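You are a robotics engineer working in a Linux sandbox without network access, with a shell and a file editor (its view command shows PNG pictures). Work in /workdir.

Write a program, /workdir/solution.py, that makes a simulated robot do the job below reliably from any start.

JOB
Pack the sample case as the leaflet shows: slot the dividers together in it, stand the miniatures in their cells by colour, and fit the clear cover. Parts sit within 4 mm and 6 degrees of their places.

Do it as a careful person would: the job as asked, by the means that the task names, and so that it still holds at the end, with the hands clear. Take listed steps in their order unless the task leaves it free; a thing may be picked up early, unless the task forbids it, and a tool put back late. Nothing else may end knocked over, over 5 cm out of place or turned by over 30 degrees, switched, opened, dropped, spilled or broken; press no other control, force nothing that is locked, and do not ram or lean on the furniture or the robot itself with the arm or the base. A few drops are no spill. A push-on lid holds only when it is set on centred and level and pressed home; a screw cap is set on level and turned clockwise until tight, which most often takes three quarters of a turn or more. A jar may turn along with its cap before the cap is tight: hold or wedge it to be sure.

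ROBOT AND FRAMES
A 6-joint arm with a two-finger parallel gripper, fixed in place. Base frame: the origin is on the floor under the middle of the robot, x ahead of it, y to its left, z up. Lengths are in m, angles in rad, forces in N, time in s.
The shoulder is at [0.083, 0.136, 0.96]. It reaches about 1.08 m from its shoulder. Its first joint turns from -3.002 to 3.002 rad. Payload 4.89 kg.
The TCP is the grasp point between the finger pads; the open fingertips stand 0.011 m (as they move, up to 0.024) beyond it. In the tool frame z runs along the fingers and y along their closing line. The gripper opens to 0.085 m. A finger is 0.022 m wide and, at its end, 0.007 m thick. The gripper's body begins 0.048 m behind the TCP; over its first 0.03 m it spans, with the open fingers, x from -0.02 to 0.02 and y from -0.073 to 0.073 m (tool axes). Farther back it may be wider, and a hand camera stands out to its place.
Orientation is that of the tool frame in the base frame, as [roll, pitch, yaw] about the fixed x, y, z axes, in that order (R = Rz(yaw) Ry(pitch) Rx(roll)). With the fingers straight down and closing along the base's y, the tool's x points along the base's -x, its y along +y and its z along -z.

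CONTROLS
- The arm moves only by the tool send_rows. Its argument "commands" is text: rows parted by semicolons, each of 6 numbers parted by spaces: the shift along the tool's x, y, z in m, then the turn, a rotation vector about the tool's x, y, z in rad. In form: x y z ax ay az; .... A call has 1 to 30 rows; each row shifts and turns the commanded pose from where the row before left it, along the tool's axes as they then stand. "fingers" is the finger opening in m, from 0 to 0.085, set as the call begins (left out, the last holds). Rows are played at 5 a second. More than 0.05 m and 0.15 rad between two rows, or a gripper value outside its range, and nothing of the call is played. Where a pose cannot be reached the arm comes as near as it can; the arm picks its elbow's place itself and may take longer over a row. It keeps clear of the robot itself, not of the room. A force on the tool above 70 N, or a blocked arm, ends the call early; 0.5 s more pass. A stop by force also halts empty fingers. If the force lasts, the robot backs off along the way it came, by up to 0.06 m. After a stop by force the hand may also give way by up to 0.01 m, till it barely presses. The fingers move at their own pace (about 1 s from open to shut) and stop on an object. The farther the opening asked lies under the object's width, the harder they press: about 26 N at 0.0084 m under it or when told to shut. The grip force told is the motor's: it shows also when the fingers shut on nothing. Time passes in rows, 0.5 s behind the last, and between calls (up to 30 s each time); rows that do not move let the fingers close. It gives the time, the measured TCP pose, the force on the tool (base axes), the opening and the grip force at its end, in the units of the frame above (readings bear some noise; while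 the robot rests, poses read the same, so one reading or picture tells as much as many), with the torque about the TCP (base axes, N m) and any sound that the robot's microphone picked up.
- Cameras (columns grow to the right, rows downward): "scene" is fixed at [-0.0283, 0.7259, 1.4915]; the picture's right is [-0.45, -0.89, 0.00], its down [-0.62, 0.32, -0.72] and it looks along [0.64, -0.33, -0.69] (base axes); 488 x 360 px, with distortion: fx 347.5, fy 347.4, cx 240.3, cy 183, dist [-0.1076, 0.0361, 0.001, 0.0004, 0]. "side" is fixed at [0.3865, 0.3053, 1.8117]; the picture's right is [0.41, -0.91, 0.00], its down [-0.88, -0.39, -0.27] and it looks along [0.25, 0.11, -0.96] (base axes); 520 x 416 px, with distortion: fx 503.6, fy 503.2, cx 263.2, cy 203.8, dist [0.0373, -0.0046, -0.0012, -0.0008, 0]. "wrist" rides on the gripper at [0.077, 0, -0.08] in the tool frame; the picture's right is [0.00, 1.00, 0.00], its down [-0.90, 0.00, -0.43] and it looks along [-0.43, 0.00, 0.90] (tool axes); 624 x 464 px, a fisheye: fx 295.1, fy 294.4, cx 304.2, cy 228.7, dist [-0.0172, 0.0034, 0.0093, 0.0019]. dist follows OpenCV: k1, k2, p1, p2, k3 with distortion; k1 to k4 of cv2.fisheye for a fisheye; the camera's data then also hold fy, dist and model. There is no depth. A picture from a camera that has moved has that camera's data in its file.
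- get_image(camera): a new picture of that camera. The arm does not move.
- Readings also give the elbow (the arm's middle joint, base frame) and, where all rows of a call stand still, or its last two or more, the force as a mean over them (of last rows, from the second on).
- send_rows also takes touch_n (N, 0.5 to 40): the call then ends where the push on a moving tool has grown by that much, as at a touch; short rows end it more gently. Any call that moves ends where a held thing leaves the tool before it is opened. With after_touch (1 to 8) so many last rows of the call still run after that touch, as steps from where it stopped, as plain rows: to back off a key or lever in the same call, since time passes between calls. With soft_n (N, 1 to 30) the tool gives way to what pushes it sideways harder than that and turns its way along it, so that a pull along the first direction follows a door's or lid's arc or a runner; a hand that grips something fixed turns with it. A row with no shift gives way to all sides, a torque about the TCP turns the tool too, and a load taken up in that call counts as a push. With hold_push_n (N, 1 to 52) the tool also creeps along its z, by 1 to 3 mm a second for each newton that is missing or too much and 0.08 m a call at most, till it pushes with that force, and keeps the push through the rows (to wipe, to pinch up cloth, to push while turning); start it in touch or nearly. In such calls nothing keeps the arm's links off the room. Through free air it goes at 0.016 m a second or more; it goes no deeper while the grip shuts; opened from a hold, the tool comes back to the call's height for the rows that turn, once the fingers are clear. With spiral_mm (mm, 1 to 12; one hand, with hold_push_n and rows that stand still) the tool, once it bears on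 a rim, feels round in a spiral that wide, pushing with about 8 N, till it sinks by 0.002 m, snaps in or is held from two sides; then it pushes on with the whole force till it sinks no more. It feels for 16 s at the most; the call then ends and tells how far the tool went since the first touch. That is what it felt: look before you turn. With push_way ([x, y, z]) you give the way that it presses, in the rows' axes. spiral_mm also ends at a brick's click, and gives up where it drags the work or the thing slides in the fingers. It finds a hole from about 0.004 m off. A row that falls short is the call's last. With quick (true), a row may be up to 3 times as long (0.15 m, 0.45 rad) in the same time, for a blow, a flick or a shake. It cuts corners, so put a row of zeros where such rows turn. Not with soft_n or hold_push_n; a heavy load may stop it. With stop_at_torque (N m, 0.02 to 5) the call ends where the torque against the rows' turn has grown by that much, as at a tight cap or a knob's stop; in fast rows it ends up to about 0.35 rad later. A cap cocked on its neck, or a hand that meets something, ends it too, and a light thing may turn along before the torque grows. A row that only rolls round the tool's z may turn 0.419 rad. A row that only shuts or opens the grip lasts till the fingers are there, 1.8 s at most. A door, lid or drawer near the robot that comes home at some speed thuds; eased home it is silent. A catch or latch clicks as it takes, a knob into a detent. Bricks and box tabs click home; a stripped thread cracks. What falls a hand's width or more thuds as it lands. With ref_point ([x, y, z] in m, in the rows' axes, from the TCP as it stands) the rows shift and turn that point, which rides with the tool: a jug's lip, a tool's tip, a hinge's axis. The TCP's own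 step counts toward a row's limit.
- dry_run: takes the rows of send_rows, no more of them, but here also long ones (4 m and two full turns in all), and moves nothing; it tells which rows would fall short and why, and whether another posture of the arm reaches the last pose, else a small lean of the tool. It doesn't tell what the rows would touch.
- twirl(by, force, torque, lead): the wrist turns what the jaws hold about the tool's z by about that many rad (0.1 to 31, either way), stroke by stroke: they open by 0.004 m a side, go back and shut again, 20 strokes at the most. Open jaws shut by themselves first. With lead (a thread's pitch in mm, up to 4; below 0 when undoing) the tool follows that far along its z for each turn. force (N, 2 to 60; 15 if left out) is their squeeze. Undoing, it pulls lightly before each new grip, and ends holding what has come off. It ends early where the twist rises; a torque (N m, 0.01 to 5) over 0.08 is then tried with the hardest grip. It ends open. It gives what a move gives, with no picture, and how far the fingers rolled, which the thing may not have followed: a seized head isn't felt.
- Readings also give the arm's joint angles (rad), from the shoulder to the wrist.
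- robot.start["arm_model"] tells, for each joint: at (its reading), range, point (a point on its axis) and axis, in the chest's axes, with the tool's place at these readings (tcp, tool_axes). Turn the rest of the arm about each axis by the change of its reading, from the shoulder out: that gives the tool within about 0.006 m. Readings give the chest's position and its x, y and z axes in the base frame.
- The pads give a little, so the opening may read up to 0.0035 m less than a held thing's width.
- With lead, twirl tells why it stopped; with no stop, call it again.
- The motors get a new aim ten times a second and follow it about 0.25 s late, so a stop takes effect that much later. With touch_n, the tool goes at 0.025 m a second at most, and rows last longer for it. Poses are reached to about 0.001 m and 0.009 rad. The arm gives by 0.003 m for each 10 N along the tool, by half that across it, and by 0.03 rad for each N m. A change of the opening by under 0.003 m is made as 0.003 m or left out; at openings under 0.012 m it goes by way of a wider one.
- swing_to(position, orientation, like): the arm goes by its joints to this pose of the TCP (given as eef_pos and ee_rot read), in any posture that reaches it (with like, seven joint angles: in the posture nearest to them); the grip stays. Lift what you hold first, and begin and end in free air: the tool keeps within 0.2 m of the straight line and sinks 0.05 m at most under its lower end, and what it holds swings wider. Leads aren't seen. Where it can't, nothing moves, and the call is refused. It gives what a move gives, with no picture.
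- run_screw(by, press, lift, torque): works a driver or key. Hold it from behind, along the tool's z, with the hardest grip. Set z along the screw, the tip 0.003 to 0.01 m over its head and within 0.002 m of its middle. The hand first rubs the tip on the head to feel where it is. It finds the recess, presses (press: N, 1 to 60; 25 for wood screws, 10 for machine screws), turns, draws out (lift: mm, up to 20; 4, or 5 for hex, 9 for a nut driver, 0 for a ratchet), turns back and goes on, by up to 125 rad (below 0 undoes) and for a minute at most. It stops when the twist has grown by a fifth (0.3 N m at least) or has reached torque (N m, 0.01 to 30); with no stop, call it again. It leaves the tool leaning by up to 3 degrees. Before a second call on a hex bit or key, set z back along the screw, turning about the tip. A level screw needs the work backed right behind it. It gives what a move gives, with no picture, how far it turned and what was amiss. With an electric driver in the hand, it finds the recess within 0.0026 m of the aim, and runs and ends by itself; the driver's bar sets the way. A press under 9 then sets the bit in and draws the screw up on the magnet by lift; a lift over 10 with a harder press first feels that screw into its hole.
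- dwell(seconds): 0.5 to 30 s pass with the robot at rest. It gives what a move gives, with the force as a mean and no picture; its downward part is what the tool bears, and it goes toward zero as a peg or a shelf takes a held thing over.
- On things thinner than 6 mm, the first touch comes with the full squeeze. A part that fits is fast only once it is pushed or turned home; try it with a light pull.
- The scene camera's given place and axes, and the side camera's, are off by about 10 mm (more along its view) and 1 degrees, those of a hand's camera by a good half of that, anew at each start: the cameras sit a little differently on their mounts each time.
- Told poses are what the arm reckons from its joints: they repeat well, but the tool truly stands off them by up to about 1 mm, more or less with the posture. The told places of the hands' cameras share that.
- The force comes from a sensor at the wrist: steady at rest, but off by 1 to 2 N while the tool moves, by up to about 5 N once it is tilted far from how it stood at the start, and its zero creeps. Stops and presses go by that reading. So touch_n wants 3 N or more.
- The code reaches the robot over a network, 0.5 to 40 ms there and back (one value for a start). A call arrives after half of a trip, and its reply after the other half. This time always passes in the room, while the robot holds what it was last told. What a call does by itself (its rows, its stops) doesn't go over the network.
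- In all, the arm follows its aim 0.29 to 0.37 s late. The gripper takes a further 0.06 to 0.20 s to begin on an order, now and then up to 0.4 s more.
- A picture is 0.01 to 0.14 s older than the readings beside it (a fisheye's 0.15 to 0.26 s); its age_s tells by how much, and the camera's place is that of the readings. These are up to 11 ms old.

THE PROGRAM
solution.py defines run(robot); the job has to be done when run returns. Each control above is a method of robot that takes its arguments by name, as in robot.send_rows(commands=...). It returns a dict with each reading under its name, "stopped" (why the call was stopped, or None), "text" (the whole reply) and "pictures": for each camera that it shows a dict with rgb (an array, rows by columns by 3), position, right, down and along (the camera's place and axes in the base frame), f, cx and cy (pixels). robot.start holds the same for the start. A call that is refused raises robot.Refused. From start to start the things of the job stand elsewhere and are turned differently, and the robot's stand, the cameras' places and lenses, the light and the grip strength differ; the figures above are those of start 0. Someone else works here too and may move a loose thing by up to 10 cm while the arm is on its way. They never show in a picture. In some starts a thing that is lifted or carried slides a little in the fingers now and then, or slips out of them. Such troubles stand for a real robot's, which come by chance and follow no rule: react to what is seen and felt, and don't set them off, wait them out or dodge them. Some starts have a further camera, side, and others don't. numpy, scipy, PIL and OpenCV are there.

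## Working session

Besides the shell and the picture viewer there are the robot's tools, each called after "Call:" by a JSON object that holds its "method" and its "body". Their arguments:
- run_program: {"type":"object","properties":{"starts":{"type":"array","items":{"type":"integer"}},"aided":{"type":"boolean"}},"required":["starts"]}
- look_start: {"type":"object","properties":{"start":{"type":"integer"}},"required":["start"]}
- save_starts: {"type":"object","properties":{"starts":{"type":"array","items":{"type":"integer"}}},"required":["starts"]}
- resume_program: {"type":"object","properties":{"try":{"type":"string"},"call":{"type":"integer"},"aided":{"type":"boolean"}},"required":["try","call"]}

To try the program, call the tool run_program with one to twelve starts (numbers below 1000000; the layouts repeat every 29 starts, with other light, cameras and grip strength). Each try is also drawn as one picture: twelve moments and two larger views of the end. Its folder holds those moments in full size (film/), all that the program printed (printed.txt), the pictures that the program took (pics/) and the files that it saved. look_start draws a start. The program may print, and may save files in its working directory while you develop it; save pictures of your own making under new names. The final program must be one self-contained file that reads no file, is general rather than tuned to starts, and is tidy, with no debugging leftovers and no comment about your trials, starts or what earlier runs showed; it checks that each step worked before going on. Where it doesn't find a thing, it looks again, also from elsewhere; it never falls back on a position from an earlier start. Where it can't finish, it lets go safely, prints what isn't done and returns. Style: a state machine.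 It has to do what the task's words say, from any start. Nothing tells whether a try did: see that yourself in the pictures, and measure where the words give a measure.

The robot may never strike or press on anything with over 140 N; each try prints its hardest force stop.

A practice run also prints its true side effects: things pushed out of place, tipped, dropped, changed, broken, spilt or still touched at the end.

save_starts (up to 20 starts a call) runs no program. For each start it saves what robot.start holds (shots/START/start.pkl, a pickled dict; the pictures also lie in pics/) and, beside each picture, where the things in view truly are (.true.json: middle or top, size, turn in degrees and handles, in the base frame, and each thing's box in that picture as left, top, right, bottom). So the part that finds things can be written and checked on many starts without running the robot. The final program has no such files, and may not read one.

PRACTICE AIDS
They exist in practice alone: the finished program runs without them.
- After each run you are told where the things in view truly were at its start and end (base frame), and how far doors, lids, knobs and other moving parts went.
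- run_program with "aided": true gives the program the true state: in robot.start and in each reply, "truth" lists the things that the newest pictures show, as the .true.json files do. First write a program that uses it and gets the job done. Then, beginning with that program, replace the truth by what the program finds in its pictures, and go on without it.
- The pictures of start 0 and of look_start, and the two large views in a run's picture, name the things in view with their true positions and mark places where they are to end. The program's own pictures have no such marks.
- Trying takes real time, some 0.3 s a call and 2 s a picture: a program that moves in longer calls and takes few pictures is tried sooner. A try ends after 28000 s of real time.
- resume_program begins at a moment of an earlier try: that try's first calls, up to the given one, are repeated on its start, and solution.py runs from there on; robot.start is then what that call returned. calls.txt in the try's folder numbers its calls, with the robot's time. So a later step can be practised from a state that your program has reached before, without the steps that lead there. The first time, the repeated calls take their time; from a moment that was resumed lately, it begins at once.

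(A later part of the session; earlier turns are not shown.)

```bash
cd /workdir/dev; cat p1_arm.py p2_eye.py
```

```text
import collections
import functools
import itertools
import math
from dataclasses import dataclass

import cv2
import numpy as np
from scipy.ndimage import gaussian_filter1d, maximum_filter1d
from scipy.spatial.transform import Rotation

MM = 0.001
DEG = math.pi / 180
UP = np.array([0.0, 0.0, 1.0])


# ---------------------------------------------------------------- geometry

def unit(v):
    return v / np.linalg.norm(v, axis=-1, keepdims=True)


def wrap(angle, period=2 * math.pi):
    return (angle + period / 2) % period - period / 2


def heading(angle):
    return np.array([math.cos(angle), math.sin(angle), 0.0])


def bearing(v):
    return math.atan2(v[1], v[0])


def span(v):
    """A vector's length on the table's plane."""
    return math.hypot(v[0], v[1])


def turn(rotvec):
    return cv2.Rodrigues(np.asarray(rotvec, float))[0]


def turn_of(matrix):
    return Rotation.from_matrix(matrix).as_rotvec()


class Pose:
    """A rigid placement: position p and axes R (as columns)."""

    def __init__(self, p=(0, 0, 0), R=None):
        self.p = np.array(p, float)
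        self.R = np.eye(3) if R is None else np.array(R, float)

    @staticmethod
    def level(p, yaw):
        return Pose(p, turn(yaw * UP))

    @property
    def yaw(self):
        return bearing(self.R[:, 0])

    def __matmul__(self, other):
        return Pose(self(other.p), self.R @ other.R)

    def __call__(self, points):
        return np.asarray(points, float) @ self.R.T + self.p

    def inverse(self):
        return Pose(-self.p @ self.R, self.R.T)

    def shifted(self, by):
        return Pose(self.p + by, self.R)

    def raised(self, by):
        return self.shifted(by * UP)

    def at_height(self, z):
        return self.raised(z - self.p[2])

    def nudged(self, twist):
        """The pose after a shift and a turn in its own axes."""
        return self @ Pose(twist[:3], turn(twist[3:]))

    def to(self, other):
        """The shift and turn in its own axes that lead to another pose."""
        step = self.inverse() @ other
        return np.r_[step.p, turn_of(step.R)]


def hand_axes(facing, lean=0.0):
    """Tool axes with the fingers down and the camera looking along `facing`; `lean` swings the tips that way."""
    ahead, left = heading(facing), heading(facing + math.pi / 2)
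    return turn(-lean * left) @ np.column_stack([-ahead, left, -UP])


# ---------------------------------------------------------------- the arm

SHOULDER = np.array([0.06, 0.0, 0.96])
WRIST_OFFSET, WRIST_LINK, HAND_LENGTH = 0.133, 0.100, 0.242
STRETCH = 0.811
ROLL_LIMIT = 165 * DEG
CAMERA_ON_HAND = np.array([0.077, 0.0, -0.080])
ROW_SHIFT, ROW_TURN, ROWS_PER_CALL = 0.045, 0.14, 30


def wrist_frame(pose):
    """The wrist's place from the shoulder, the first joint's angle and the directions of the two wrist links."""
    z = pose.R[:, 2]
    wrist = pose.p - HAND_LENGTH * z - SHOULDER
    swing = bearing(wrist) - math.asin(min(1.0, WRIST_OFFSET / span(wrist)))
    across = heading(swing + math.pi / 2)
    return wrist, swing, across, unit(np.cross(z, across))


def posture(pose):
    """Shoulder-to-wrist distance, first joint and last joint that a tool pose needs."""
    wrist, swing, across, link = wrist_frame(pose)
    stretch = np.linalg.norm(wrist - WRIST_LINK * link - WRIST_OFFSET * across)
    roll = math.atan2(-pose.R[:, 0] @ np.cross(pose.R[:, 2], link), -pose.R[:, 0] @ link)
    return stretch, swing, roll


def wrist_points(pose):
    """Points on the underside of the wrist's housings."""
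    wrist, _, across, link = wrist_frame(pose)
    spine = np.array([(0, 0), (0.05, 0), (0.11, 0), (0.1, 0.06), (0.1, 0.12), (0.1, 0.16)]) @ [link, across]
    rim = [0.025 * heading(k * math.pi / 2) - 0.045 * UP for k in range(4)]
    return (SHOULDER + wrist - spine[:, None] + rim).reshape(-1, 3)


def drawn_in(pose):
    """The pose moved towards the shoulder as far as the arm's length demands."""
    inward = -heading(bearing(pose.p - SHOULDER))
    for _ in range(20):
        excess = posture(pose)[0] - STRETCH - 0.002
        if excess < 0:
            break
        pose = pose.shifted(inward * (excess + 0.0005))
    return pose


def blend(start, goal):
    """A function from 0..1 to the poses of a straight move that keeps the last joint in range."""
    ends = []
    for pose in (start, goal):
        z = pose.R[:, 2]
        axis = np.cross(-UP, z)
        tilt = axis * math.acos(np.clip(-z[2], -1, 1)) / max(np.linalg.norm(axis), 1e-9)
        facing = bearing(-turn(-tilt) @ pose.R[:, 0])
        _, swing, roll = posture(pose)
        ends.append(np.r_[pose.p, turn(-facing * UP) @ tilt, swing - roll + wrap(facing - swing + roll)])

    def between(share):
        v = ends[0] + share * (ends[1] - ends[0])
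        return Pose(v[:3], turn(v[6] * UP) @ turn(v[3:6]) @ hand_axes(0.0))

    return between, abs(ends[1][6] - ends[0][6]) + np.linalg.norm(ends[1][3:6] - ends[0][3:6])


class Arm:
    """Moves the tool in base coordinates and keeps the newest readings."""

    def __init__(self, robot):
        self.robot = robot
        self.note(robot.start)
        self.aim = self.pose

    def note(self, reply):
        self.pose = Pose(reply["eef_pos"], Rotation.from_euler("xyz", reply["ee_rot"]).as_matrix())
        self.force = np.array(reply.get("mean force", reply["ft_force"]), float)
        self.width = reply["gripper_width"]
        self.stopped = reply["stopped"]

    def play(self, poses, **options):
        """Sends the poses as rows; True if the tool came to the last of them."""
        for first in range(0, len(poses), ROWS_PER_CALL):
            batch = poses[first:first + ROWS_PER_CALL]
            rows = [before.to(after) for before, after in zip([self.aim] + batch, batch)]
            self.note(self.robot.send_rows(commands=";".join(" ".join("%.6f" % v for v in row) for row in rows),
                                           **options))
            miss = batch[-1].to(self.pose)
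            gap = np.linalg.norm(miss[:3]) + 0.1 * np.linalg.norm(miss[3:])
            if self.stopped or gap > 12 * MM:
                self.aim = self.pose
                return False
            self.aim = batch[-1].nudged(miss * (1.0 if gap > 2.5 * MM else 0.3))
        return True

    def move(self, *goals, step=ROW_SHIFT, rest=0, **options):
        """Straight moves through the goals, with `rest` still rows at the end."""
        poses, start = [], self.aim
        for goal in goals:
            between, angle = blend(start, goal)
            count = math.ceil(max(np.linalg.norm(goal.p - start.p) / step, angle / ROW_TURN, 1e-6))
            for count in range(count, 4 * count):
                leg = [drawn_in(between((i + 1) / count)) for i in range(count)]
                if all(np.linalg.norm(a.p - b.p) < 0.049 for a, b in zip([start] + leg, leg)):
                    break
            poses += leg
            start = leg[-1]
        return self.play(poses + [start] * rest, **options)

    def feel(self, goal, newtons=5.0, step=5 * MM, rest=0):
        """A slow move that ends at a touch; True if it touched."""
        return not self.move(goal, step=step, rest=rest, touch_n=newtons)

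    def fingers(self, opening):
        self.play([self.aim], fingers=opening)


# ---------------------------------------------------------------- pictures

def ramp(value, low, high):
    return np.clip((value - low) / (high - low), 0, 1)


def box(x, y, z):
    """Corners of a box; a number stands for a span about zero. All in mm."""
    spans = [(-s / 2, s / 2) if np.isscalar(s) else s for s in (x, y, z)]
    return np.array(list(itertools.product(*spans)), float) * MM


def lathe(*profile):
    """Points of a round solid from (radius, height) pairs in mm."""
    angles = np.linspace(0, 2 * math.pi, 48, endpoint=False)
    return np.vstack([np.c_[r * np.cos(angles), r * np.sin(angles), np.full(48, z)] for r, z in profile]) * MM


def fingertip(opening):
    """How far the fingertips stand beyond the TCP."""
    return float(np.interp(opening, [0.0, 0.02, 0.04, 0.06, 0.085], [0.024, 0.0237, 0.022, 0.0185, 0.011]))


def camera_on_hand():
    along = unit(np.array([-0.43, 0.0, 0.903]))
    right = np.array([0.0, 1.0, 0.0])
    return Pose(CAMERA_ON_HAND, np.column_stack([right, np.cross(along, right), along]))


class View:
    """A picture of the hand camera, with colours relative to the grey of the table."""

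    def __init__(self, picture, hand, opening, mount=None):
        self.hand, self.depth = hand, None
        self.pose = hand @ (mount or camera_on_hand())
        self.focal = np.array([picture["f"], picture["fy"]], float)
        self.centre = np.array([picture["cx"], picture["cy"]], float)
        self.bend = np.array(picture["dist"], float)
        rgb = picture["rgb"].astype(np.float32)
        self.clear = self.unhidden(rgb.shape[:2], opening, 2.0 if mount else 9.0)
        seen = rgb[self.clear > 0]
        pale = seen[np.ptp(seen, axis=1) < 0.25 * seen.max(axis=1)]
        pale = pale if len(pale) > 500 else seen
        level = pale.sum(axis=1)
        self.rgb = rgb / np.median(pale[level > 0.6 * np.percentile(level, 90)], axis=0)

    def unhidden(self, size, opening, margin):
        """1 where the picture shows the room, 0 on the gripper and outside the lens."""
        rows, columns = np.indices(size)
        clear = np.float32(np.hypot(columns - self.centre[0], rows - self.centre[1]) < 1.04 * self.focal[0])
        half, tip = opening / 2 / MM, fingertip(opening) / MM + margin
        pieces = [box((-20, 20 + margin), (y, y + 20), (-75, -26 + margin)) for y in range(-90, 90, 20)]
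        for side in (-1, 1):
            pieces.append(box(22 + 2 * margin, (half - margin, half + 8 + margin), (-30, tip)) * [1, side, 1])
            pieces.append(box(27 + 2 * margin, (half - margin, half + 20 + margin), (-60, tip - 36)) * [1, side, 1])
        self.blank(clear, map(self.hand, pieces))
        return cv2.erode(clear, np.ones((5, 5), np.uint8), borderValue=0)

    def blank(self, image, solids):
        for solid in solids:
            cv2.fillConvexPoly(image, cv2.convexHull(self.pixels(solid).astype(np.int32)), 0)

    def bent(self, angle):
        """How far from the picture's centre, in focal lengths, the lens puts a ray that is this far off its axis."""
        return angle * np.polyval(np.r_[self.bend[::-1], 1.0], angle * angle)

    def pixels(self, points, pose=None):
        pose = pose or self.pose
        c = (np.asarray(points) - pose.p) @ pose.R
        radius = np.hypot(c[..., 0], c[..., 1]) + 1e-12
        angle = np.minimum(np.arctan2(radius, c[..., 2]), 1.5)
        return c[..., :2] * (self.bent(angle) / radius)[..., None] * self.focal + self.centre

    def rays(self):
        """The direction in which each pixel looks."""
        angles = np.linspace(0, 1.5, 200)
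        spots = (np.dstack(np.indices(self.clear.shape)[::-1]) - self.centre) / self.focal
        bent = np.linalg.norm(spots, axis=2, keepdims=True) + 1e-9
        angle = np.interp(bent, self.bent(angles), angles)
        return np.dstack([spots * np.sin(angle) / bent, np.cos(angle)]) @ self.pose.R.T

    def hide_behind(self, parts):
        """From now on the view counts nothing as shown that lies behind these parts, which are made of boxes."""
        rays, depth = self.rays(), np.ones_like(self.clear)
        for part in parts:
            eye, own = part.pose.inverse()(self.pose.p), np.moveaxis(rays @ part.pose.R + 1e-9, 2, 0).copy()
            for piece in SOLIDS[part.kind]:
                walls = [(corner - eye)[:, None, None] / own for corner in (piece.min(axis=0), piece.max(axis=0))]
                enter, leave = np.minimum(*walls).max(axis=0), np.maximum(*walls).min(axis=0)
                np.minimum(depth, enter, out=depth, where=(0 < enter) & (enter < leave), casting="unsafe")
        self.depth = cv2.GaussianBlur(depth, (0, 0), 0.7)

    @functools.lru_cache(maxsize=28)
    def map(self, name):
        if name in CONTRASTS:
            return self.rgb @ np.array(CONTRASTS[name], np.float32)
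        return LIKENESS[name](*cv2.split(cv2.GaussianBlur(self.rgb, (0, 0), 0.8) + 0.03)).astype(np.float32)

    @staticmethod
    def read(image, pixels):
        grid = pixels.astype(np.float32).reshape(-1, pixels.shape[-2], 2)
        values = cv2.remap(image, grid, None, cv2.INTER_LINEAR)
        return values.reshape(pixels.shape[:-1] + image.shape[2:])

    def at(self, name, points):
        """A map's values at points of the room, and whether the picture shows them."""
        pixels = self.pixels(points)
        clear = self.read(self.clear, pixels)
        if self.depth is not None:
            clear = clear * ramp(self.read(self.depth, pixels) - np.linalg.norm(points - self.pose.p, axis=-1), 0, 4 * MM)
        return self.read(self.map(name), pixels), clear


# Linear mixes of red, green and blue in which a part stands out brighter than what is around it.
CONTRASTS = {
    "brown": (2.7, -2.85, -0.85),
    "yellow": (0.4, 0.6, -1.0),
    "wood": (1.2, 0.4, -1.1),
    "pale": (1 / 3, 1 / 3, 1 / 3),
}


def slits(r, g, b):
    warmth = np.log(np.maximum(1.5 * r - 0.5 * b, 0.03))
    return ramp(cv2.morphologyEx(warmth, cv2.MORPH_BLACKHAT, cv2.getStructuringElement(cv2.MORPH_ELLIPSE, (9, 9))),
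                0.05, 0.5)


def rims(*channels):
    slopes = np.gradient(cv2.GaussianBlur(np.log(np.dstack(channels)), (0, 0), 0.7), axis=(0, 1))
    return np.tanh(np.sqrt(np.square(slopes).mean(axis=(0, 3))) / 0.03)


# How much a spot looks like a material, a narrow dark slit or an edge, from 0 to 1.
LIKENESS = {
    "slit": slits,
    "rim": rims,
    "case": lambda r, g, b: (ramp(r / g, 1.04, 1.16) * ramp(g, 0.72, 0.52) * ramp(r / g, 2.6, 2.1)
                             * ramp(g / b, 1.55, 1.3)),
    "gold": lambda r, g, b: (np.maximum(ramp(b / g, 0.66, 0.46), ramp(b / g, 0.93, 0.85) * ramp(g, 1.35, 1.55))
                             * ramp(g / r, 0.55, 0.66) * ramp(g / r, 1.15, 1.05)),
    "brass": lambda r, g, b: ramp(b / g, 0.90, 0.65) * ramp(g / r, 0.60, 0.72) * ramp(g / r, 1.12, 1.02),
    "tan": lambda r, g, b: (ramp(b / g, 0.92, 0.82) * ramp(b / g, 0.35, 0.48) * ramp(g / r, 0.55, 0.65)
                            * ramp(g / r, 1.05, 0.99)),
    "cream": lambda r, g, b: (ramp(b / g, 0.94, 0.88) * ramp(b / g, 0.62, 0.72) * ramp(g / r, 0.86, 0.92)
                              * ramp(g, 0.3, 0.5)),
    "birch": lambda r, g, b: (ramp(g / r, 0.83, 0.88) * ramp(g / r, 0.98, 0.955) * ramp(b / g, 0.70, 0.78)
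                              * ramp(g, 0.3, 0.45)),
    "red": lambda r, g, b: ramp(r / g, 1.6, 2.4) * ramp(r, 0.3, 0.5) * ramp(b / g, 0.7, 0.9),
    "blue": lambda r, g, b: ramp(b / np.maximum(r, g), 1.2, 1.7),
    "green": lambda r, g, b: ramp(g / r, 1.25, 1.8) * ramp(g / b, 1.05, 1.3),
    "white": lambda r, g, b: (ramp(np.minimum(np.minimum(r, g), b) / np.maximum(np.maximum(r, g), b), 0.68, 0.8)
                              * ramp(g, 0.45, 0.7)),
    "ivory": lambda r, g, b: ramp(b / r, 0.62, 0.75) * ramp(b / r, 1.02, 0.95) * ramp(g, 0.5, 1.3),
}


# ---------------------------------------------------------------- fitting outlines

def silhouette(view, points):
    """The corners of a convex solid that lie on its outline, in order around it."""
    towards = unit(points.mean(axis=0) - view.pose.p)
    across = unit(np.cross(towards, view.pose.R[:, 0]))
    local = (points - view.pose.p) @ np.column_stack([across, np.cross(towards, across), towards])
    flat = local[:, :2] / np.maximum(local[:, 2:], 1e-3)
    return points[cv2.convexHull(flat.astype(np.float32), returnPoints=False)[:, 0]]


def covered(view, rim, points, margin):
    """Whether points are seen inside an outline, or outside it by less than an angle."""
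    rays = unit(rim - view.pose.p)
    walls = np.cross(rays, np.roll(rays, -1, axis=0))
    walls = unit(walls[np.linalg.norm(walls, axis=1) > 1e-9])
    walls *= np.sign(walls @ rays.mean(axis=0))[:, None]
    return (unit(points - view.pose.p) @ walls.T).min(axis=1) > -margin


def outline(view, pose, pieces, hiders=(), spacing=4.0):
    """Spots on the visible outline of a part: own coordinates, pixels and outward normals."""
    rims = [silhouette(view, pose(piece)) for piece in pieces]
    points, normals = [], []
    for rim in rims:
        loop = np.vstack([rim, rim[:1]])
        sides = np.diff(loop, axis=0)
        lengths = np.linalg.norm(np.diff(view.pixels(loop), axis=0), axis=1) + 1e-6
        starts = np.r_[0, np.cumsum(lengths)]
        count = max(16, int(starts[-1] / spacing))
        where = (np.arange(count) + 0.5) * starts[-1] / count
        index = np.searchsorted(starts, where) - 1
        spots = loop[index] + sides[index] * ((where - starts[index]) / lengths[index])[:, None]
        outward = unit(np.cross(sides[index], spots - view.pose.p))
        outward *= np.sign(((spots - rim.mean(axis=0)) * outward).sum(axis=1))[:, None]
        keep = np.ones(count, bool)
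        for other in rims:
            if other is not rim:
                keep &= ~covered(view, other, spots, 0.0)
        for other in hiders:
            keep &= ~covered(view, silhouette(view, other), spots, 0.012) | (spots[:, 2] > other[:, 2].max())
        along = unit(view.pixels(spots + 1e-4 * unit(sides[index])) - view.pixels(spots))
        normal = along[:, ::-1] * [1, -1]
        normal *= np.sign(((view.pixels(spots + 1e-4 * outward) - view.pixels(spots)) * normal).sum(axis=1))[:, None]
        points.append(spots[keep])
        normals.append(normal[keep])
    points, normals = np.vstack(points), np.vstack(normals)
    pixels = view.pixels(points)
    shown = view.read(view.clear, pixels) > 0.99 if len(points) else np.zeros(0, bool)
    return pose.inverse()(points[shown]), pixels[shown], normals[shown]


def find_edges(view, contrast, pixels, normals, reach, least):
    """How far out along each normal the contrast drops most, and whether it drops enough."""
    steps = np.arange(-reach - 3, reach + 3.01, 0.5)
    lines = pixels[:, None] + steps[:, None] * normals[:, None]
    aside = normals[:, None, ::-1] * [1, -1]
    profile = np.mean([view.read(view.map(contrast), lines + k * aside) for k in (-1.2, 0, 1.2)], axis=0)
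    drop = -2 * gaussian_filter1d(profile, 1.6, axis=1, order=1)[:, 5:-5]
    steps = steps[5:-5]
    peaks = (drop[:, 1:-1] >= drop[:, :-2]) & (drop[:, 1:-1] > drop[:, 2:])
    merit = np.where(peaks, drop[:, 1:-1] * (1 - 0.5 * (steps[1:-1] / reach) ** 2), 0)
    best = merit.argmax(axis=1) + 1
    before, peak, after = (drop[np.arange(len(best)), best + k] for k in (-1, 0, 1))
    offset = steps[best] + 0.25 * (before - after) / np.minimum(before - 2 * peak + after, -1e-6)
    return offset, (merit.max(axis=1) > 0) & (peak > least)


@dataclass
class Look:
    """Convex pieces of a part whose joint outline shows in one contrast."""
    pieces: list
    contrast: str
    least: float = 0.04


@dataclass
class Fit:
    pose: Pose
    support: float
    spots: int
    spread: np.ndarray
    mount: Pose = None


SLIDING = (1, 1, 0, 0, 0, 0)


def fit(views, pose, looks, freedom, reaches=(10, 6, 3, 2), hiders=(), mount=None):
    """Lays a part's outline onto the edges in the views.

    `freedom` is how far (m, rad) each of the part's six coordinates may be expected to be off.
    Where a `mount` is given, the camera's seat on the hand is fitted as well.
    """
    give = np.r_[freedom, [0.01] * 3 + [0.02] * 3 if mount else []]
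    active = np.flatnonzero(give)
    first_pose, first_mount, state = pose, mount, np.zeros(len(give))

    def placed(values):
        return first_pose.nudged(values[:6]), mount and first_mount.nudged(values[6:])

    def misses(values, marks):
        part, seat = placed(values)
        return np.concatenate([((view.pixels(part(own), seat and view.hand @ seat) - target) * normal).sum(axis=1)
                               for view, own, target, normal in marks])

    result = Fit(pose, 0.0, 0, np.full(6, np.inf), mount)
    for reach in reaches:
        marks, total = [], 0
        for view, look in itertools.product(views, looks):
            if mount:
                view.pose = view.hand @ result.mount
            own, pixels, normals = outline(view, result.pose, look.pieces, hiders)
            total += len(own)
            if len(own):
                offset, found = find_edges(view, look.contrast, pixels, normals, reach, look.least)
                marks.append((view, own[found], (pixels + offset[:, None] * normals)[found], normals[found]))
        if sum(len(mark[1]) for mark in marks) < 8:
            return Fit(result.pose, 0.0, total, np.full(6, np.inf), result.mount)
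        miss = misses(state, marks)
        slopes = np.column_stack([(misses(state + 1e-5 * np.eye(len(give))[k], marks) - miss) / 1e-5 for k in active])
        prior = np.diag(1 / give[active] ** 2)
        change = np.zeros(len(active))
        for scale in np.geomspace(reach / 2, max(reach / 8, 0.35), 6):
            weight = 1 / (1 + ((miss + slopes @ change) / scale) ** 2) ** 2
            normal_matrix = slopes.T @ (slopes * weight[:, None]) + prior
            change = -np.linalg.solve(normal_matrix, slopes.T @ (weight * miss) + prior @ state[active])
        state[active] += change
        spread = np.zeros(len(give))
        spread[active] = np.sqrt(np.diag(np.linalg.inv(normal_matrix)))
        part, seat = placed(state)
        result = Fit(part, np.sum(np.abs(miss + slopes @ change) < 1.0) / total, total, spread[:6], seat)
    return result


# ---------------------------------------------------------------- searching the table

def each(views, name, points):
    """A map's values at the points in each of the views, and whether that view shows them."""
    return np.array([view.at(name, points) for view in views]).swapaxes(0, 1)


def lay(views, name, points):
    """The mean of a map over the views that show each of the points, steeper looks counting more."""
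    total = weights = 0
    for view in views:
        values, shown = view.at(name, points)
        weight = shown * unit(view.pose.p - points)[..., 2] ** 6
        total, weights = total + values * weight, weights + weight
    return (total / (weights + 1e-3)).astype(np.float32)


def shown(views, points):
    """1 at the points that one of the views shows."""
    return np.max([view.read(view.clear, view.pixels(points)) for view in views], axis=0)


class Plan:
    """A square grid on the table, onto which pictures are laid at any height."""

    def __init__(self, centre, radius, pitch, margin=0.14):
        self.pitch, self.z = pitch, centre[2]
        count = round((radius + margin) / pitch)
        ticks = np.arange(-count, count + 1) * pitch
        self.x, self.y = np.meshgrid(centre[0] + ticks, centre[1] + ticks)
        self.inside = np.hypot(self.x - centre[0], self.y - centre[1]) <= radius

    def points(self, height):
        return np.dstack([self.x, self.y, np.full_like(self.x, self.z + height)])

    def lay(self, views, name, height):
        return lay(views, name, self.points(height))

    def stencil(self, yaw, zones):
        """A kernel that sums the weighted means over rectangular frames (weight, outer size, inner size)."""
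        half = math.ceil(max(math.hypot(*outer) for _, outer, _ in zones) * MM / 2 / self.pitch)
        x, y = np.meshgrid(*[np.arange(-half, half + 1) * self.pitch] * 2)
        along = np.abs(x * math.cos(yaw) + y * math.sin(yaw))
        across = np.abs(y * math.cos(yaw) - x * math.sin(yaw))

        def within(size):
            return (ramp(size[0] * MM / 2 - along, -self.pitch / 2, self.pitch / 2)
                    * ramp(size[1] * MM / 2 - across, -self.pitch / 2, self.pitch / 2))

        kernel = 0
        for weight, outer, inner in zones:
            area = within(outer) - (within(inner) if inner else 0)
            kernel = kernel + weight * area / area.sum()
        return kernel.astype(np.float32)

    def peaks(self, score, apart, least, most):
        """Grid indices of the highest scores that lie some way apart."""
        score, found = np.where(self.inside, score, -1), []
        while len(found) < most and score.max() > least:
            index = np.unravel_index(score.argmax(), score.shape)
            found.append(index)
            score[np.hypot(self.x - self.x[index], self.y - self.y[index]) < apart] = -1
        return found

    def search(self, image, zones, least, most=3, step=5 * DEG):
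        """The best level poses for a rectangular pattern."""
        best, yaws = np.zeros_like(image), np.zeros_like(image)
        for yaw in np.arange(0, math.pi, step):
            score = cv2.filter2D(image, -1, self.stencil(yaw, zones), borderType=cv2.BORDER_CONSTANT)
            yaws[score > best] = yaw
            best = np.maximum(best, score)
        return [Pose.level([self.x[i], self.y[i], self.z], yaws[i]) for i in self.peaks(best, 0.06, least, most)]
```

```bash
cd /workdir/dev; cat p3_find.py p3b_fallen.py
```

```text
# ---------------------------------------------------------------- the parts

CELL = 44 * MM
RACK_FLOOR, COMB_HEIGHT = 6 * MM, 16 * MM
FLOOR, LEDGE, LIP = 8 * MM, 43.7 * MM, 54 * MM
DIVIDER_HEIGHT, CAP_TOP, COVER_TOP, KNOB_TOP = 44 * MM, 98 * MM, 72 * MM, 96 * MM
COLOURS = ("red", "blue", "green", "white")
DIVIDERS = {"long": 179 * MM, "short": 127 * MM}
SLOTS = [Pose([0, k * 30 * MM, RACK_FLOOR]) for k in range(-2, 3)]

CASE_BODY = [box(194.7, 150.8, (0, 43.7)), box(182, 138, (30, 54))]
CAP = lathe((9, 80), (9, 98))
CAP_FACE = lathe((9, 97))
BOTTLE = lathe((15, 0), (18, 66), (17.6, 72), (14.5, 77), (9, 80))
SHOULDERS = lathe((17, 44), (18, 66), (17.6, 72), (14.5, 77), (9, 80))
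KNOB = box(41.5, 14, (71, 96))
CAP_MIDDLE = 89 * MM * UP


def cover_bars():
    def at(middle):
        return middle - 1.55, middle + 1.55

    bars = [box(at(x), at(y), (2, 71)) for x in (-96.1, 96.1) for y in (-74, 74)]
    for z, side in itertools.product((2, 71), (-1, 1)):
        bars += [box(195.3, at(74 * side), at(z)), box(at(96.1 * side), 151.1, at(z))]
    return bars


# How each kind of part shows in a picture. A part's origin is the middle of its underside.
LOOKS = {
    "case": [Look(CASE_BODY, "brown", 0.05)],
    "long": [Look([box(span, 3, (43.99, 44)) for span in ((-89.5, -48), (-40, -4), (4, 40), (48, 89.5))],
                  "wood", 0.02)],
    "short": [Look([box(127, 3, (43.99, 44))], "wood", 0.02)],
    "cover": [Look(cover_bars() + [KNOB], "yellow", 0.02)],
    **{colour: [Look([CAP_FACE], "yellow", 0.03)] for colour in COLOURS},
}

# The convex pieces that each kind of part fills.
SOLIDS = {
    "case": [box(195, 151, (0, 8))] + [box(195, (64 * side, 75.5 * side), (0, 54)) for side in (-1, 1)]
    + [box((86.5 * side, 97.5 * side), 151, (0, 54)) for side in (-1, 1)],
    "rack": [box(175, 155, (0, 6))] + [box((44 * side, 66 * side), 155, (0, 22)) for side in (-1, 1)],
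    "cover": [box(195, 151, (0, 72)), KNOB],
    **{kind: [box(length / MM, 3, (0, 44))] for kind, length in DIVIDERS.items()},
    **{colour: [BOTTLE, CAP] for colour in COLOURS},
}


@dataclass(eq=False)
class Part:
    kind: str
    pose: Pose
    astray: bool = False

    @property
    def middle(self):
        corners = np.vstack(SOLIDS[self.kind])
        return self.pose((corners.min(axis=0) + corners.max(axis=0)) / 2)

    def solids(self):
        return [self.pose(piece) for piece in SOLIDS[self.kind]]

    def hiders(self):
        """The pieces that one can't see through."""
        return [self.pose(piece) for piece in LOOKS["cover"][0].pieces] if self.kind == "cover" else self.solids()

    def apart(self, point):
        return span(self.pose.p - point)


def steepest(views, point, count):
    """The views that show a point from the most nearly overhead."""
    def merit(view):
        around = point + 0.04 * np.array([heading(k * math.pi / 3) for k in range(6)])
        return view.read(view.clear, view.pixels(around)).mean() * unit(view.pose.p - point)[2]

    return sorted(views, key=merit, reverse=True)[:count]


def guess_cases(views, centre, radius):
    """Likely poses of the case: dark brown frames with none of that brown around them."""
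    plan = Plan(centre, radius, 4 * MM)
    zones = [(1, (192, 148), (170, 126)), (-1, (250, 206), (224, 180))]
    return plan.search(plan.lay(views, "case", LEDGE), zones, 0.25)


def find_cover(views, centre, radius):
    """The cover, told by the gold frame around its top."""
    plan = Plan(centre, radius, 2.5 * MM)
    zones = [(1, (196, 152), (188, 144)), (-0.5, (180, 136), (160, 116)), (-0.5, (224, 180), (204, 160))]
    for guess in plan.search(plan.lay(views, "brass", COVER_TOP - MM), zones, 0.12, step=3 * DEG):
        found = fit(steepest(views, guess.p, 2), guess, LOOKS["cover"], (1, 1, 0.003, 0.03, 0.03, 1), (8, 6, 4, 3, 2))
        if found.support > 0.35:
            return Part("cover", found.pose)
    return None


def guess_racks(views, centre, radius, case):
    """Likely poses of the rack: squares of tan or cream wood."""
    plan = Plan(centre, radius, 5 * MM)
    wood = np.maximum(plan.lay(views, "tan", 0.02), plan.lay(views, "cream", 0.02))
    wood[np.hypot(plan.x - case.p[0], plan.y - case.p[1]) < 0.1] = 0
    return plan.search(wood, [(1, (160, 160), None), (-1.5, (240, 240), (205, 205))], 0.25)


def strips(views, foot, along, across):
    """How much each spot of a grid (mm) above `foot` looks like a divider's top edge; 0 where it is hidden."""
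    x, y = np.meshgrid(along * MM, across * MM)
    grids = [foot(np.dstack([x, y + aside, 0 * x + DIVIDER_HEIGHT])) for aside in (0, 3.5 * MM, -3.5 * MM)]
    middle, left, right = (lay(views, "wood", grid) for grid in grids)
    seen = np.min([shown(views, grid) for grid in grids], axis=0) > 0.99
    return (ramp(middle - np.maximum(left, right), 0.01, 0.07) - 0.4) * seen


def find_rack(views, guess):
    """The rack, told by the comb that the dividers in its five slots make."""
    across, best, rack = np.arange(-100, 101), 0.2, None
    for yaw in guess.yaw + np.add.outer([0, 90], np.arange(-12, 13)).ravel() * DEG:
        foot = Pose.level(guess.p, yaw)
        lines = maximum_filter1d(strips(views, foot.raised(RACK_FLOOR), np.arange(-48, 49, 4), across).mean(axis=1), 3)
        comb = np.mean([lines[k:k + 81] for k in range(0, 121, 30)], axis=0)
        if comb.max() > best:
            best, rack = comb.max(), Part("rack", foot @ Pose([0, across[comb.argmax() + 60] * MM, 0]))
    return rack


def between_its_ends(views, part):
    """A standing divider, shifted along itself to where its colour stops at both ends."""
    shifts, half = np.arange(-12, 12.1, 0.5) * MM, DIVIDERS[part.kind] / 2
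    merit = -15 * np.abs(shifts)
    for end in (-1, 1):
        along = shifts + end * (half + np.array([[-1.5], [1.5]]) * MM)
        points = part.pose(np.dstack([along, 0 * along, 0 * along + DIVIDER_HEIGHT]))
        inside, outside = lay(views, "wood", points)
        merit += np.tanh((inside - outside) / 0.25) * (shown(views, points).min(axis=0) > 0.99)
    return Part(part.kind, part.pose @ Pose([shifts[merit.argmax()], 0, 0]))


def find_divider(views, slot):
    """The divider that stands in or near a slot; a long one is cream and has notches in its top edge."""
    along, across, spans = np.arange(-150, 151), np.arange(-5, 5.1, 0.5), np.abs(np.arange(-100, 101))
    middle = slot(np.stack(np.meshgrid(along[110:190] * MM, across * MM, DIVIDER_HEIGHT), axis=-1)[:, :, 0])
    cream = lay(views, "cream", middle).sum(axis=1) / (shown(views, middle).sum(axis=1) + 5)
    kind = "long" if cream.max() > 0.4 else "short"
    pattern = spans < 64 if kind == "short" else (spans < 90) & (spans > 3) & (np.abs(spans - 44) > 3)
    best, guess = 8, None
    for twist in np.arange(-2, 2.1, 0.5) * DEG:
        foot = slot @ Pose.level((0, 0, 0), twist)
        match = cv2.matchTemplate(strips(views, foot, along, across), np.float32(pattern[None]), cv2.TM_CCORR)
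        match -= 0.45 * np.abs(along[100:-100])
        row, column = np.unravel_index(match.argmax(), match.shape)
        if match.max() > best:
            best, guess = match.max(), foot @ Pose([along[column + 100] * MM, across[row] * MM, 0])
    if guess is None:
        return None
    found = fit(views, guess, LOOKS[kind], (0.001, 0.01, 0, 0, 0, 0.05), (5, 3, 2))
    return between_its_ends(views, Part(kind, found.pose)) if found.support > 0.4 else None


def find_held_divider(view, part):
    """The pose of a divider between the fingers, which may sit well off its middle."""
    look = Look(SOLIDS[part.kind], "wood", 0.03)
    top = Look([box(DIVIDERS[part.kind] / MM, 3, (43.99, 44))], "wood", 0.03)

    def merit(along):
        _, pixels, normals = outline(view, rough @ Pose([along, 0, 0]), look.pieces, spacing=1.5)
        offset, found = find_edges(view, look.contrast, pixels, normals, 3, look.least)
        lengths = np.minimum(np.linalg.norm(pixels - np.roll(pixels, 1, axis=0), axis=1), 5)
        return (found * ramp(np.abs(offset), 3.0, 1.0) - 0.5) @ lengths - 0.8 * abs(along) / MM

    rough = fit([view], part.pose, [look], (0, 0.002, 0, 0.01, 0, 0.02), (8, 4, 2)).pose
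    rough = rough @ Pose([max(np.arange(-18, 19) * MM, key=merit), 0, 0])
    rough = fit([view], rough, [look], (0.002, 0.001, 0, 0, 0, 0.02), (4, 3, 2)).pose
    pose = part.pose @ Pose([part.pose.to(rough)[0], 0, 0])
    found = fit([view], pose, [top], (0, 0.0005, 0, 0, 0, 0.008), (5, 3, 2))
    change = pose.to(found.pose)
    return found.pose if abs(change[1]) < 0.9 * MM and abs(change[5]) < 0.014 else pose


def colour_at(views, foot):
    """The colour of a miniature that stands at a place, read off its shoulder."""
    ring = foot + lathe((15, 76), (17, 72))[None]
    shares = {colour: lay(views, colour, ring).mean() for colour in COLOURS}
    best = max(COLOURS[:3], key=shares.get)
    return best if shares[best] > 0.2 else "white" if shares["white"] > 0.35 else None


def find_miniatures(views, centre, radius):
    """The miniatures that stand at the level of `centre`, told by their gold caps."""
    plan = Plan(centre, radius, 2 * MM, 0.03)
    gold = plan.lay(views, "gold", CAP_TOP - 4 * MM)
    score = cv2.filter2D(gold, -1, plan.stencil(0, [(1, (14, 14), None), (-1.5, (44, 44), (32, 32))]))
    parts = []
    for index in plan.peaks(score, 0.03, 0.3, 24):
        guess = Pose([plan.x[index], plan.y[index], centre[2]])
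        near = steepest(views, guess.p + CAP_TOP * UP, 2)
        found = fit(near, guess, LOOKS["red"], SLIDING, (6, 4, 3, 2))
        colour = colour_at(near, found.pose.p)
        gold, clear = each(near, "gold", found.pose(CAP_FACE[None] * [0.5, 0.5, 1]))
        if colour and found.support > 0.35 and (gold + 1 - clear).mean(axis=(1, 2)).min() > 0.3:
            parts.append(Part(colour, found.pose))
    return parts


# ---------------------------------------------------------------- parts that have fallen

def probes(xs, zs):
    """Points in a part's x-z plane, on both sides of its z axis; a width may be a function of the height (mm)."""
    return np.array([(side * (x(z) if callable(x) else x), 0, z) for x in xs for z in zs for side in (-1, 1)]) * MM


def miniature_marks(colour):
    body, heights = "ivory" if colour == "white" else colour, range(10, 70, 11)
    return [(body, 0.6, probes([4, lambda z: 12.5 + z / 22], heights)),
            (body, -0.6, probes([lambda z: 17.5 + z / 22], heights)),
            ("gold", 0.4, probes([2, 6.5], (83, 89, 95))), ("gold", -0.4, probes([11.5], (85, 93)))]


# Where each kind of divider has its notches: how far along it, and how high their middles are (mm).
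NOTCHES = {"long": ((-44, 0, 44), 33), "short": ((-22, 22), 11)}


def divider_marks(kind):
    half, (notches, z) = DIVIDERS[kind] / 2 / MM, NOTCHES[kind]
    notches = [notch for notch in notches if notch >= 0]
    between = [at for at in np.arange(half - 6, 0, -10.5) if min(abs(at - notch) for notch in notches) > 5]
    face = np.vstack([probes(between, (6, 22, 38)), probes(notches, (44 - z,))])
    rim = np.vstack([probes(between, (0, 44)), probes([half], (6, 17, 27, 38))])
    return [(name, weight, points + [0, 1.5 * MM, 0]) for name, weight, points in (
        ("birch" if kind == "long" else "tan", 0.4, face), ("rim", -0.6, face), ("rim", 0.3, rim),
        ("slit", 0.3, probes(notches, z + np.array([-8, -3, 3, 8]))))]


def notches_of(part):
    places, z = NOTCHES[part.kind]
    return [part.pose(box((x - 4.5, x + 4.5), 4, (z - 13, z + 13))) for x in places]


# Where something must show on a part (positive weight) and where it must not.
MARKS = {**{colour: miniature_marks(colour) for colour in COLOURS}, **{kind: divider_marks(kind) for kind in DIVIDERS}}
CORES = {**{colour: probes([0], range(15, 95, 15)) for colour in COLOURS},
         **{kind: probes([0, length / 5 / MM, length / 2.5 / MM], (2, 42)) for kind, length in DIVIDERS.items()}}


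def resemblance(views, kind, origins, axes, roofs):
    """How well the views bear out each of many poses of a part, unless it would float or stick in other things."""
    total, weights = 0, 0.2
    for view in views:
        frames, sight = axes.copy(), unit(view.pose.p - origins - axes @ CORES[kind].mean(axis=0))
        if kind in COLOURS:
            frames[:, :, 0], share = unit(np.cross(axes[:, :, 2], sight)), 1.0
        else:
            facing = (axes[:, :, 1] * sight).sum(axis=1)
            frames[:, :, 1] *= np.sign(facing)[:, None]
            share = ramp(np.abs(facing), 0.15, 0.7)
        for name, weight, points in MARKS[kind]:
            values, clear = view.at(name, origins[:, None] + points @ frames.swapaxes(1, 2))
            total = total + share * weight * (values * clear).mean(axis=1)
            weights = weights + share * max(weight, 0) * np.maximum(clear.mean(axis=1), 0.7 * (kind in DIVIDERS))
    gaps = roofs.over(origins[:, None] + CORES[kind] @ axes.swapaxes(1, 2)) + 0.015 * (kind in DIVIDERS)
    return total / weights - 0.6 * ramp(gaps, 6 * MM, -4 * MM).mean(axis=1) - 0.4 * ramp(gaps.min(axis=1), 0.025, 0.05)


def rate(views, part, roofs):
    return resemblance(views, part.kind, part.pose.p[None], part.pose.R[None], roofs)[0]


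def home_in(views, part, roofs, shift, swing):
    """Narrows a random search down on the pose that resembles the views most; returns the part and its score."""
    middle, pose, chance = CORES[part.kind].mean(axis=0), part.pose, np.random.default_rng(0)
    for spread in 0.75 ** np.arange(8):
        twists = spread * chance.normal(size=(240, 6)) * np.repeat([shift, swing], 3)
        axes = pose.R @ Rotation.from_rotvec(twists[:, 3:]).as_matrix()
        scores = resemblance(views, part.kind, pose(middle + twists[:, :3]) - axes @ middle, axes, roofs)
        pose = (pose @ Pose(middle)).nudged(twists[np.argsort(-scores)[:16]].mean(axis=0)) @ Pose(-middle)
    part = Part(part.kind, pose, True)
    return part, rate(views, part, roofs)


def find_caps(views, centre, radius):
    """The middles of gold spots of a cap's size at any height, from where the views' rays to them cross."""
    plan, heights = Plan(centre, radius, 3 * MM, 0.02), np.arange(10, 150, 7) * MM
    stencil, scores = plan.stencil(0, [(1, (12, 12), None), (-0.7, (44, 44), (32, 32))]), []
    for height in heights:
        gold, clear = each(views, "gold", plan.points(height))
        scores.append(cv2.filter2D((gold * clear).sum(axis=0) / (clear.sum(axis=0) + 0.6), -1, stencil))
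    scores, caps = np.array(scores), []

    def vouches(view, spot):
        gold, clear = view.at("gold", spot + probes([0, 4], (-3, 3))[None])
        ray = unit(spot - view.pose.p)
        return (gold * clear).mean() > 0.4 and all(np.linalg.norm(np.cross(ray, cap - spot)) > 0.014 for cap in caps)

    for index in plan.peaks(scores.max(axis=0), 0.02, 0.3, 60):
        spot = plan.points(heights[scores[:, index[0], index[1]].argmax()])[index]
        if sum(vouches(view, spot) for view in views) >= 2:
            caps.append(spot)
    return caps


def is_new(earlier, spot):
    """Whether earlier views show that there was nothing golden at a spot."""
    gold, clear = each(earlier, "gold", spot + np.vstack([box(12, 12, 12), box(5, 5, 5)])[None])
    return bool(((gold.max(axis=(1, 2)) < 0.4) & (clear.min(axis=(1, 2)) == 1)).any())


def find_fallen_miniature(views, cap, roofs):
    """The miniature that a cap belongs to, however it lies, and its score."""
    axes = Rotation.random(900, random_state=0).as_matrix()
    origins = cap - axes @ CAP_MIDDLE
    scores = {colour: resemblance(views, colour, origins, axes, roofs) for colour in COLOURS}
    colour = max(COLOURS, key=lambda name: scores[name].max())
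    best = scores[colour].argmax()
    return home_in(views, Part(colour, Pose(origins[best], axes[best])), roofs, 5 * MM, 0.12)


def notch_pairs(view, centre, radius, chance):
    """Random pairs of points, a cell apart, that lie on a view's rays to dark slits."""
    plan = Plan(centre, radius, 1.5 * MM, 0.01)
    points = plan.points(0.03)
    slit = np.prod(view.at("slit", points), axis=0)
    score = cv2.GaussianBlur(slit, (0, 0), 2.5) - cv2.GaussianBlur(slit, (0, 0), 6)
    rays = np.array([points[index] - view.pose.p for index in plan.peaks(score, 0.014, 0.03, 50)] + [-UP])
    heights = centre[2] + chance.uniform(0, 0.09, (300000, 1)) + chance.normal(0, 4 * MM, (300000, 2))
    rays = rays[chance.integers(len(rays), size=heights.shape)]
    pairs = view.pose.p + rays * ((heights - view.pose.p[2]) / rays[:, :, 2])[:, :, None]
    return pairs[np.abs(np.linalg.norm(pairs[:, 1] - pairs[:, 0], axis=1) - CELL) < 1.5 * MM]


def find_fallen_divider(views, suspect, table, known):
    """A divider in any pose near a suspected one that is none of the known things, and its score."""
    kind, centre = suspect.kind, Pose(suspect.middle).at_height(table).p
    chance, guesses, roofs = np.random.default_rng(0), [suspect], Roofs(known, table)

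    def novelty(middles):
        return math.prod(ramp(np.linalg.norm(middles - part.middle, axis=-1), 0.008, 0.014)
                         for part in known if part.kind == kind)

    def best(parts):
        finds = [home_in(views, part, roofs, 4 * MM, 0.12) for part in parts]
        return max(((part, score * novelty(part.middle)) for part, score in finds), key=lambda find: find[1])

    for view in views:
        view.hide_behind([part for part in known if part.kind in ("case", "rack", *DIVIDERS)])
        view.blank(view.clear, [notch for part in known if part.kind in DIVIDERS for notch in notches_of(part)])
    for view in views:
        pairs = notch_pairs(view, centre, 0.15, chance)
        along, roll = unit(pairs[:, 1] - pairs[:, 0]), chance.uniform(-2.2, 2.2, (len(pairs), 1))
        level = unit(np.cross(UP, along))
        normal = level * np.cos(roll) + np.cross(along, level) * np.sin(roll)
        axes = np.dstack([along, normal, np.cross(along, normal)])
        origins = pairs[:, 0] - axes @ np.array([NOTCHES[kind][0][0], 0, NOTCHES[kind][1]]) * MM
        scores = resemblance(views, kind, origins, axes, roofs) + novelty(origins + axes[:, :, 2] * DIVIDER_HEIGHT / 2)
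        guesses += [Part(kind, Pose(origins[k], axes[k])) for k in np.argsort(-scores)[:4]]
    top = best(guesses)[0].pose @ Pose(DIVIDER_HEIGHT * UP)
    return best(Part(kind, top.nudged(np.array([shift * CELL, 0, 0, roll * DEG, 0, 0])) @ Pose(-DIVIDER_HEIGHT * UP))
                for shift, roll in ((0, 0), (0, 20), (0, -20), (1, 0), (-1, 0)))
```

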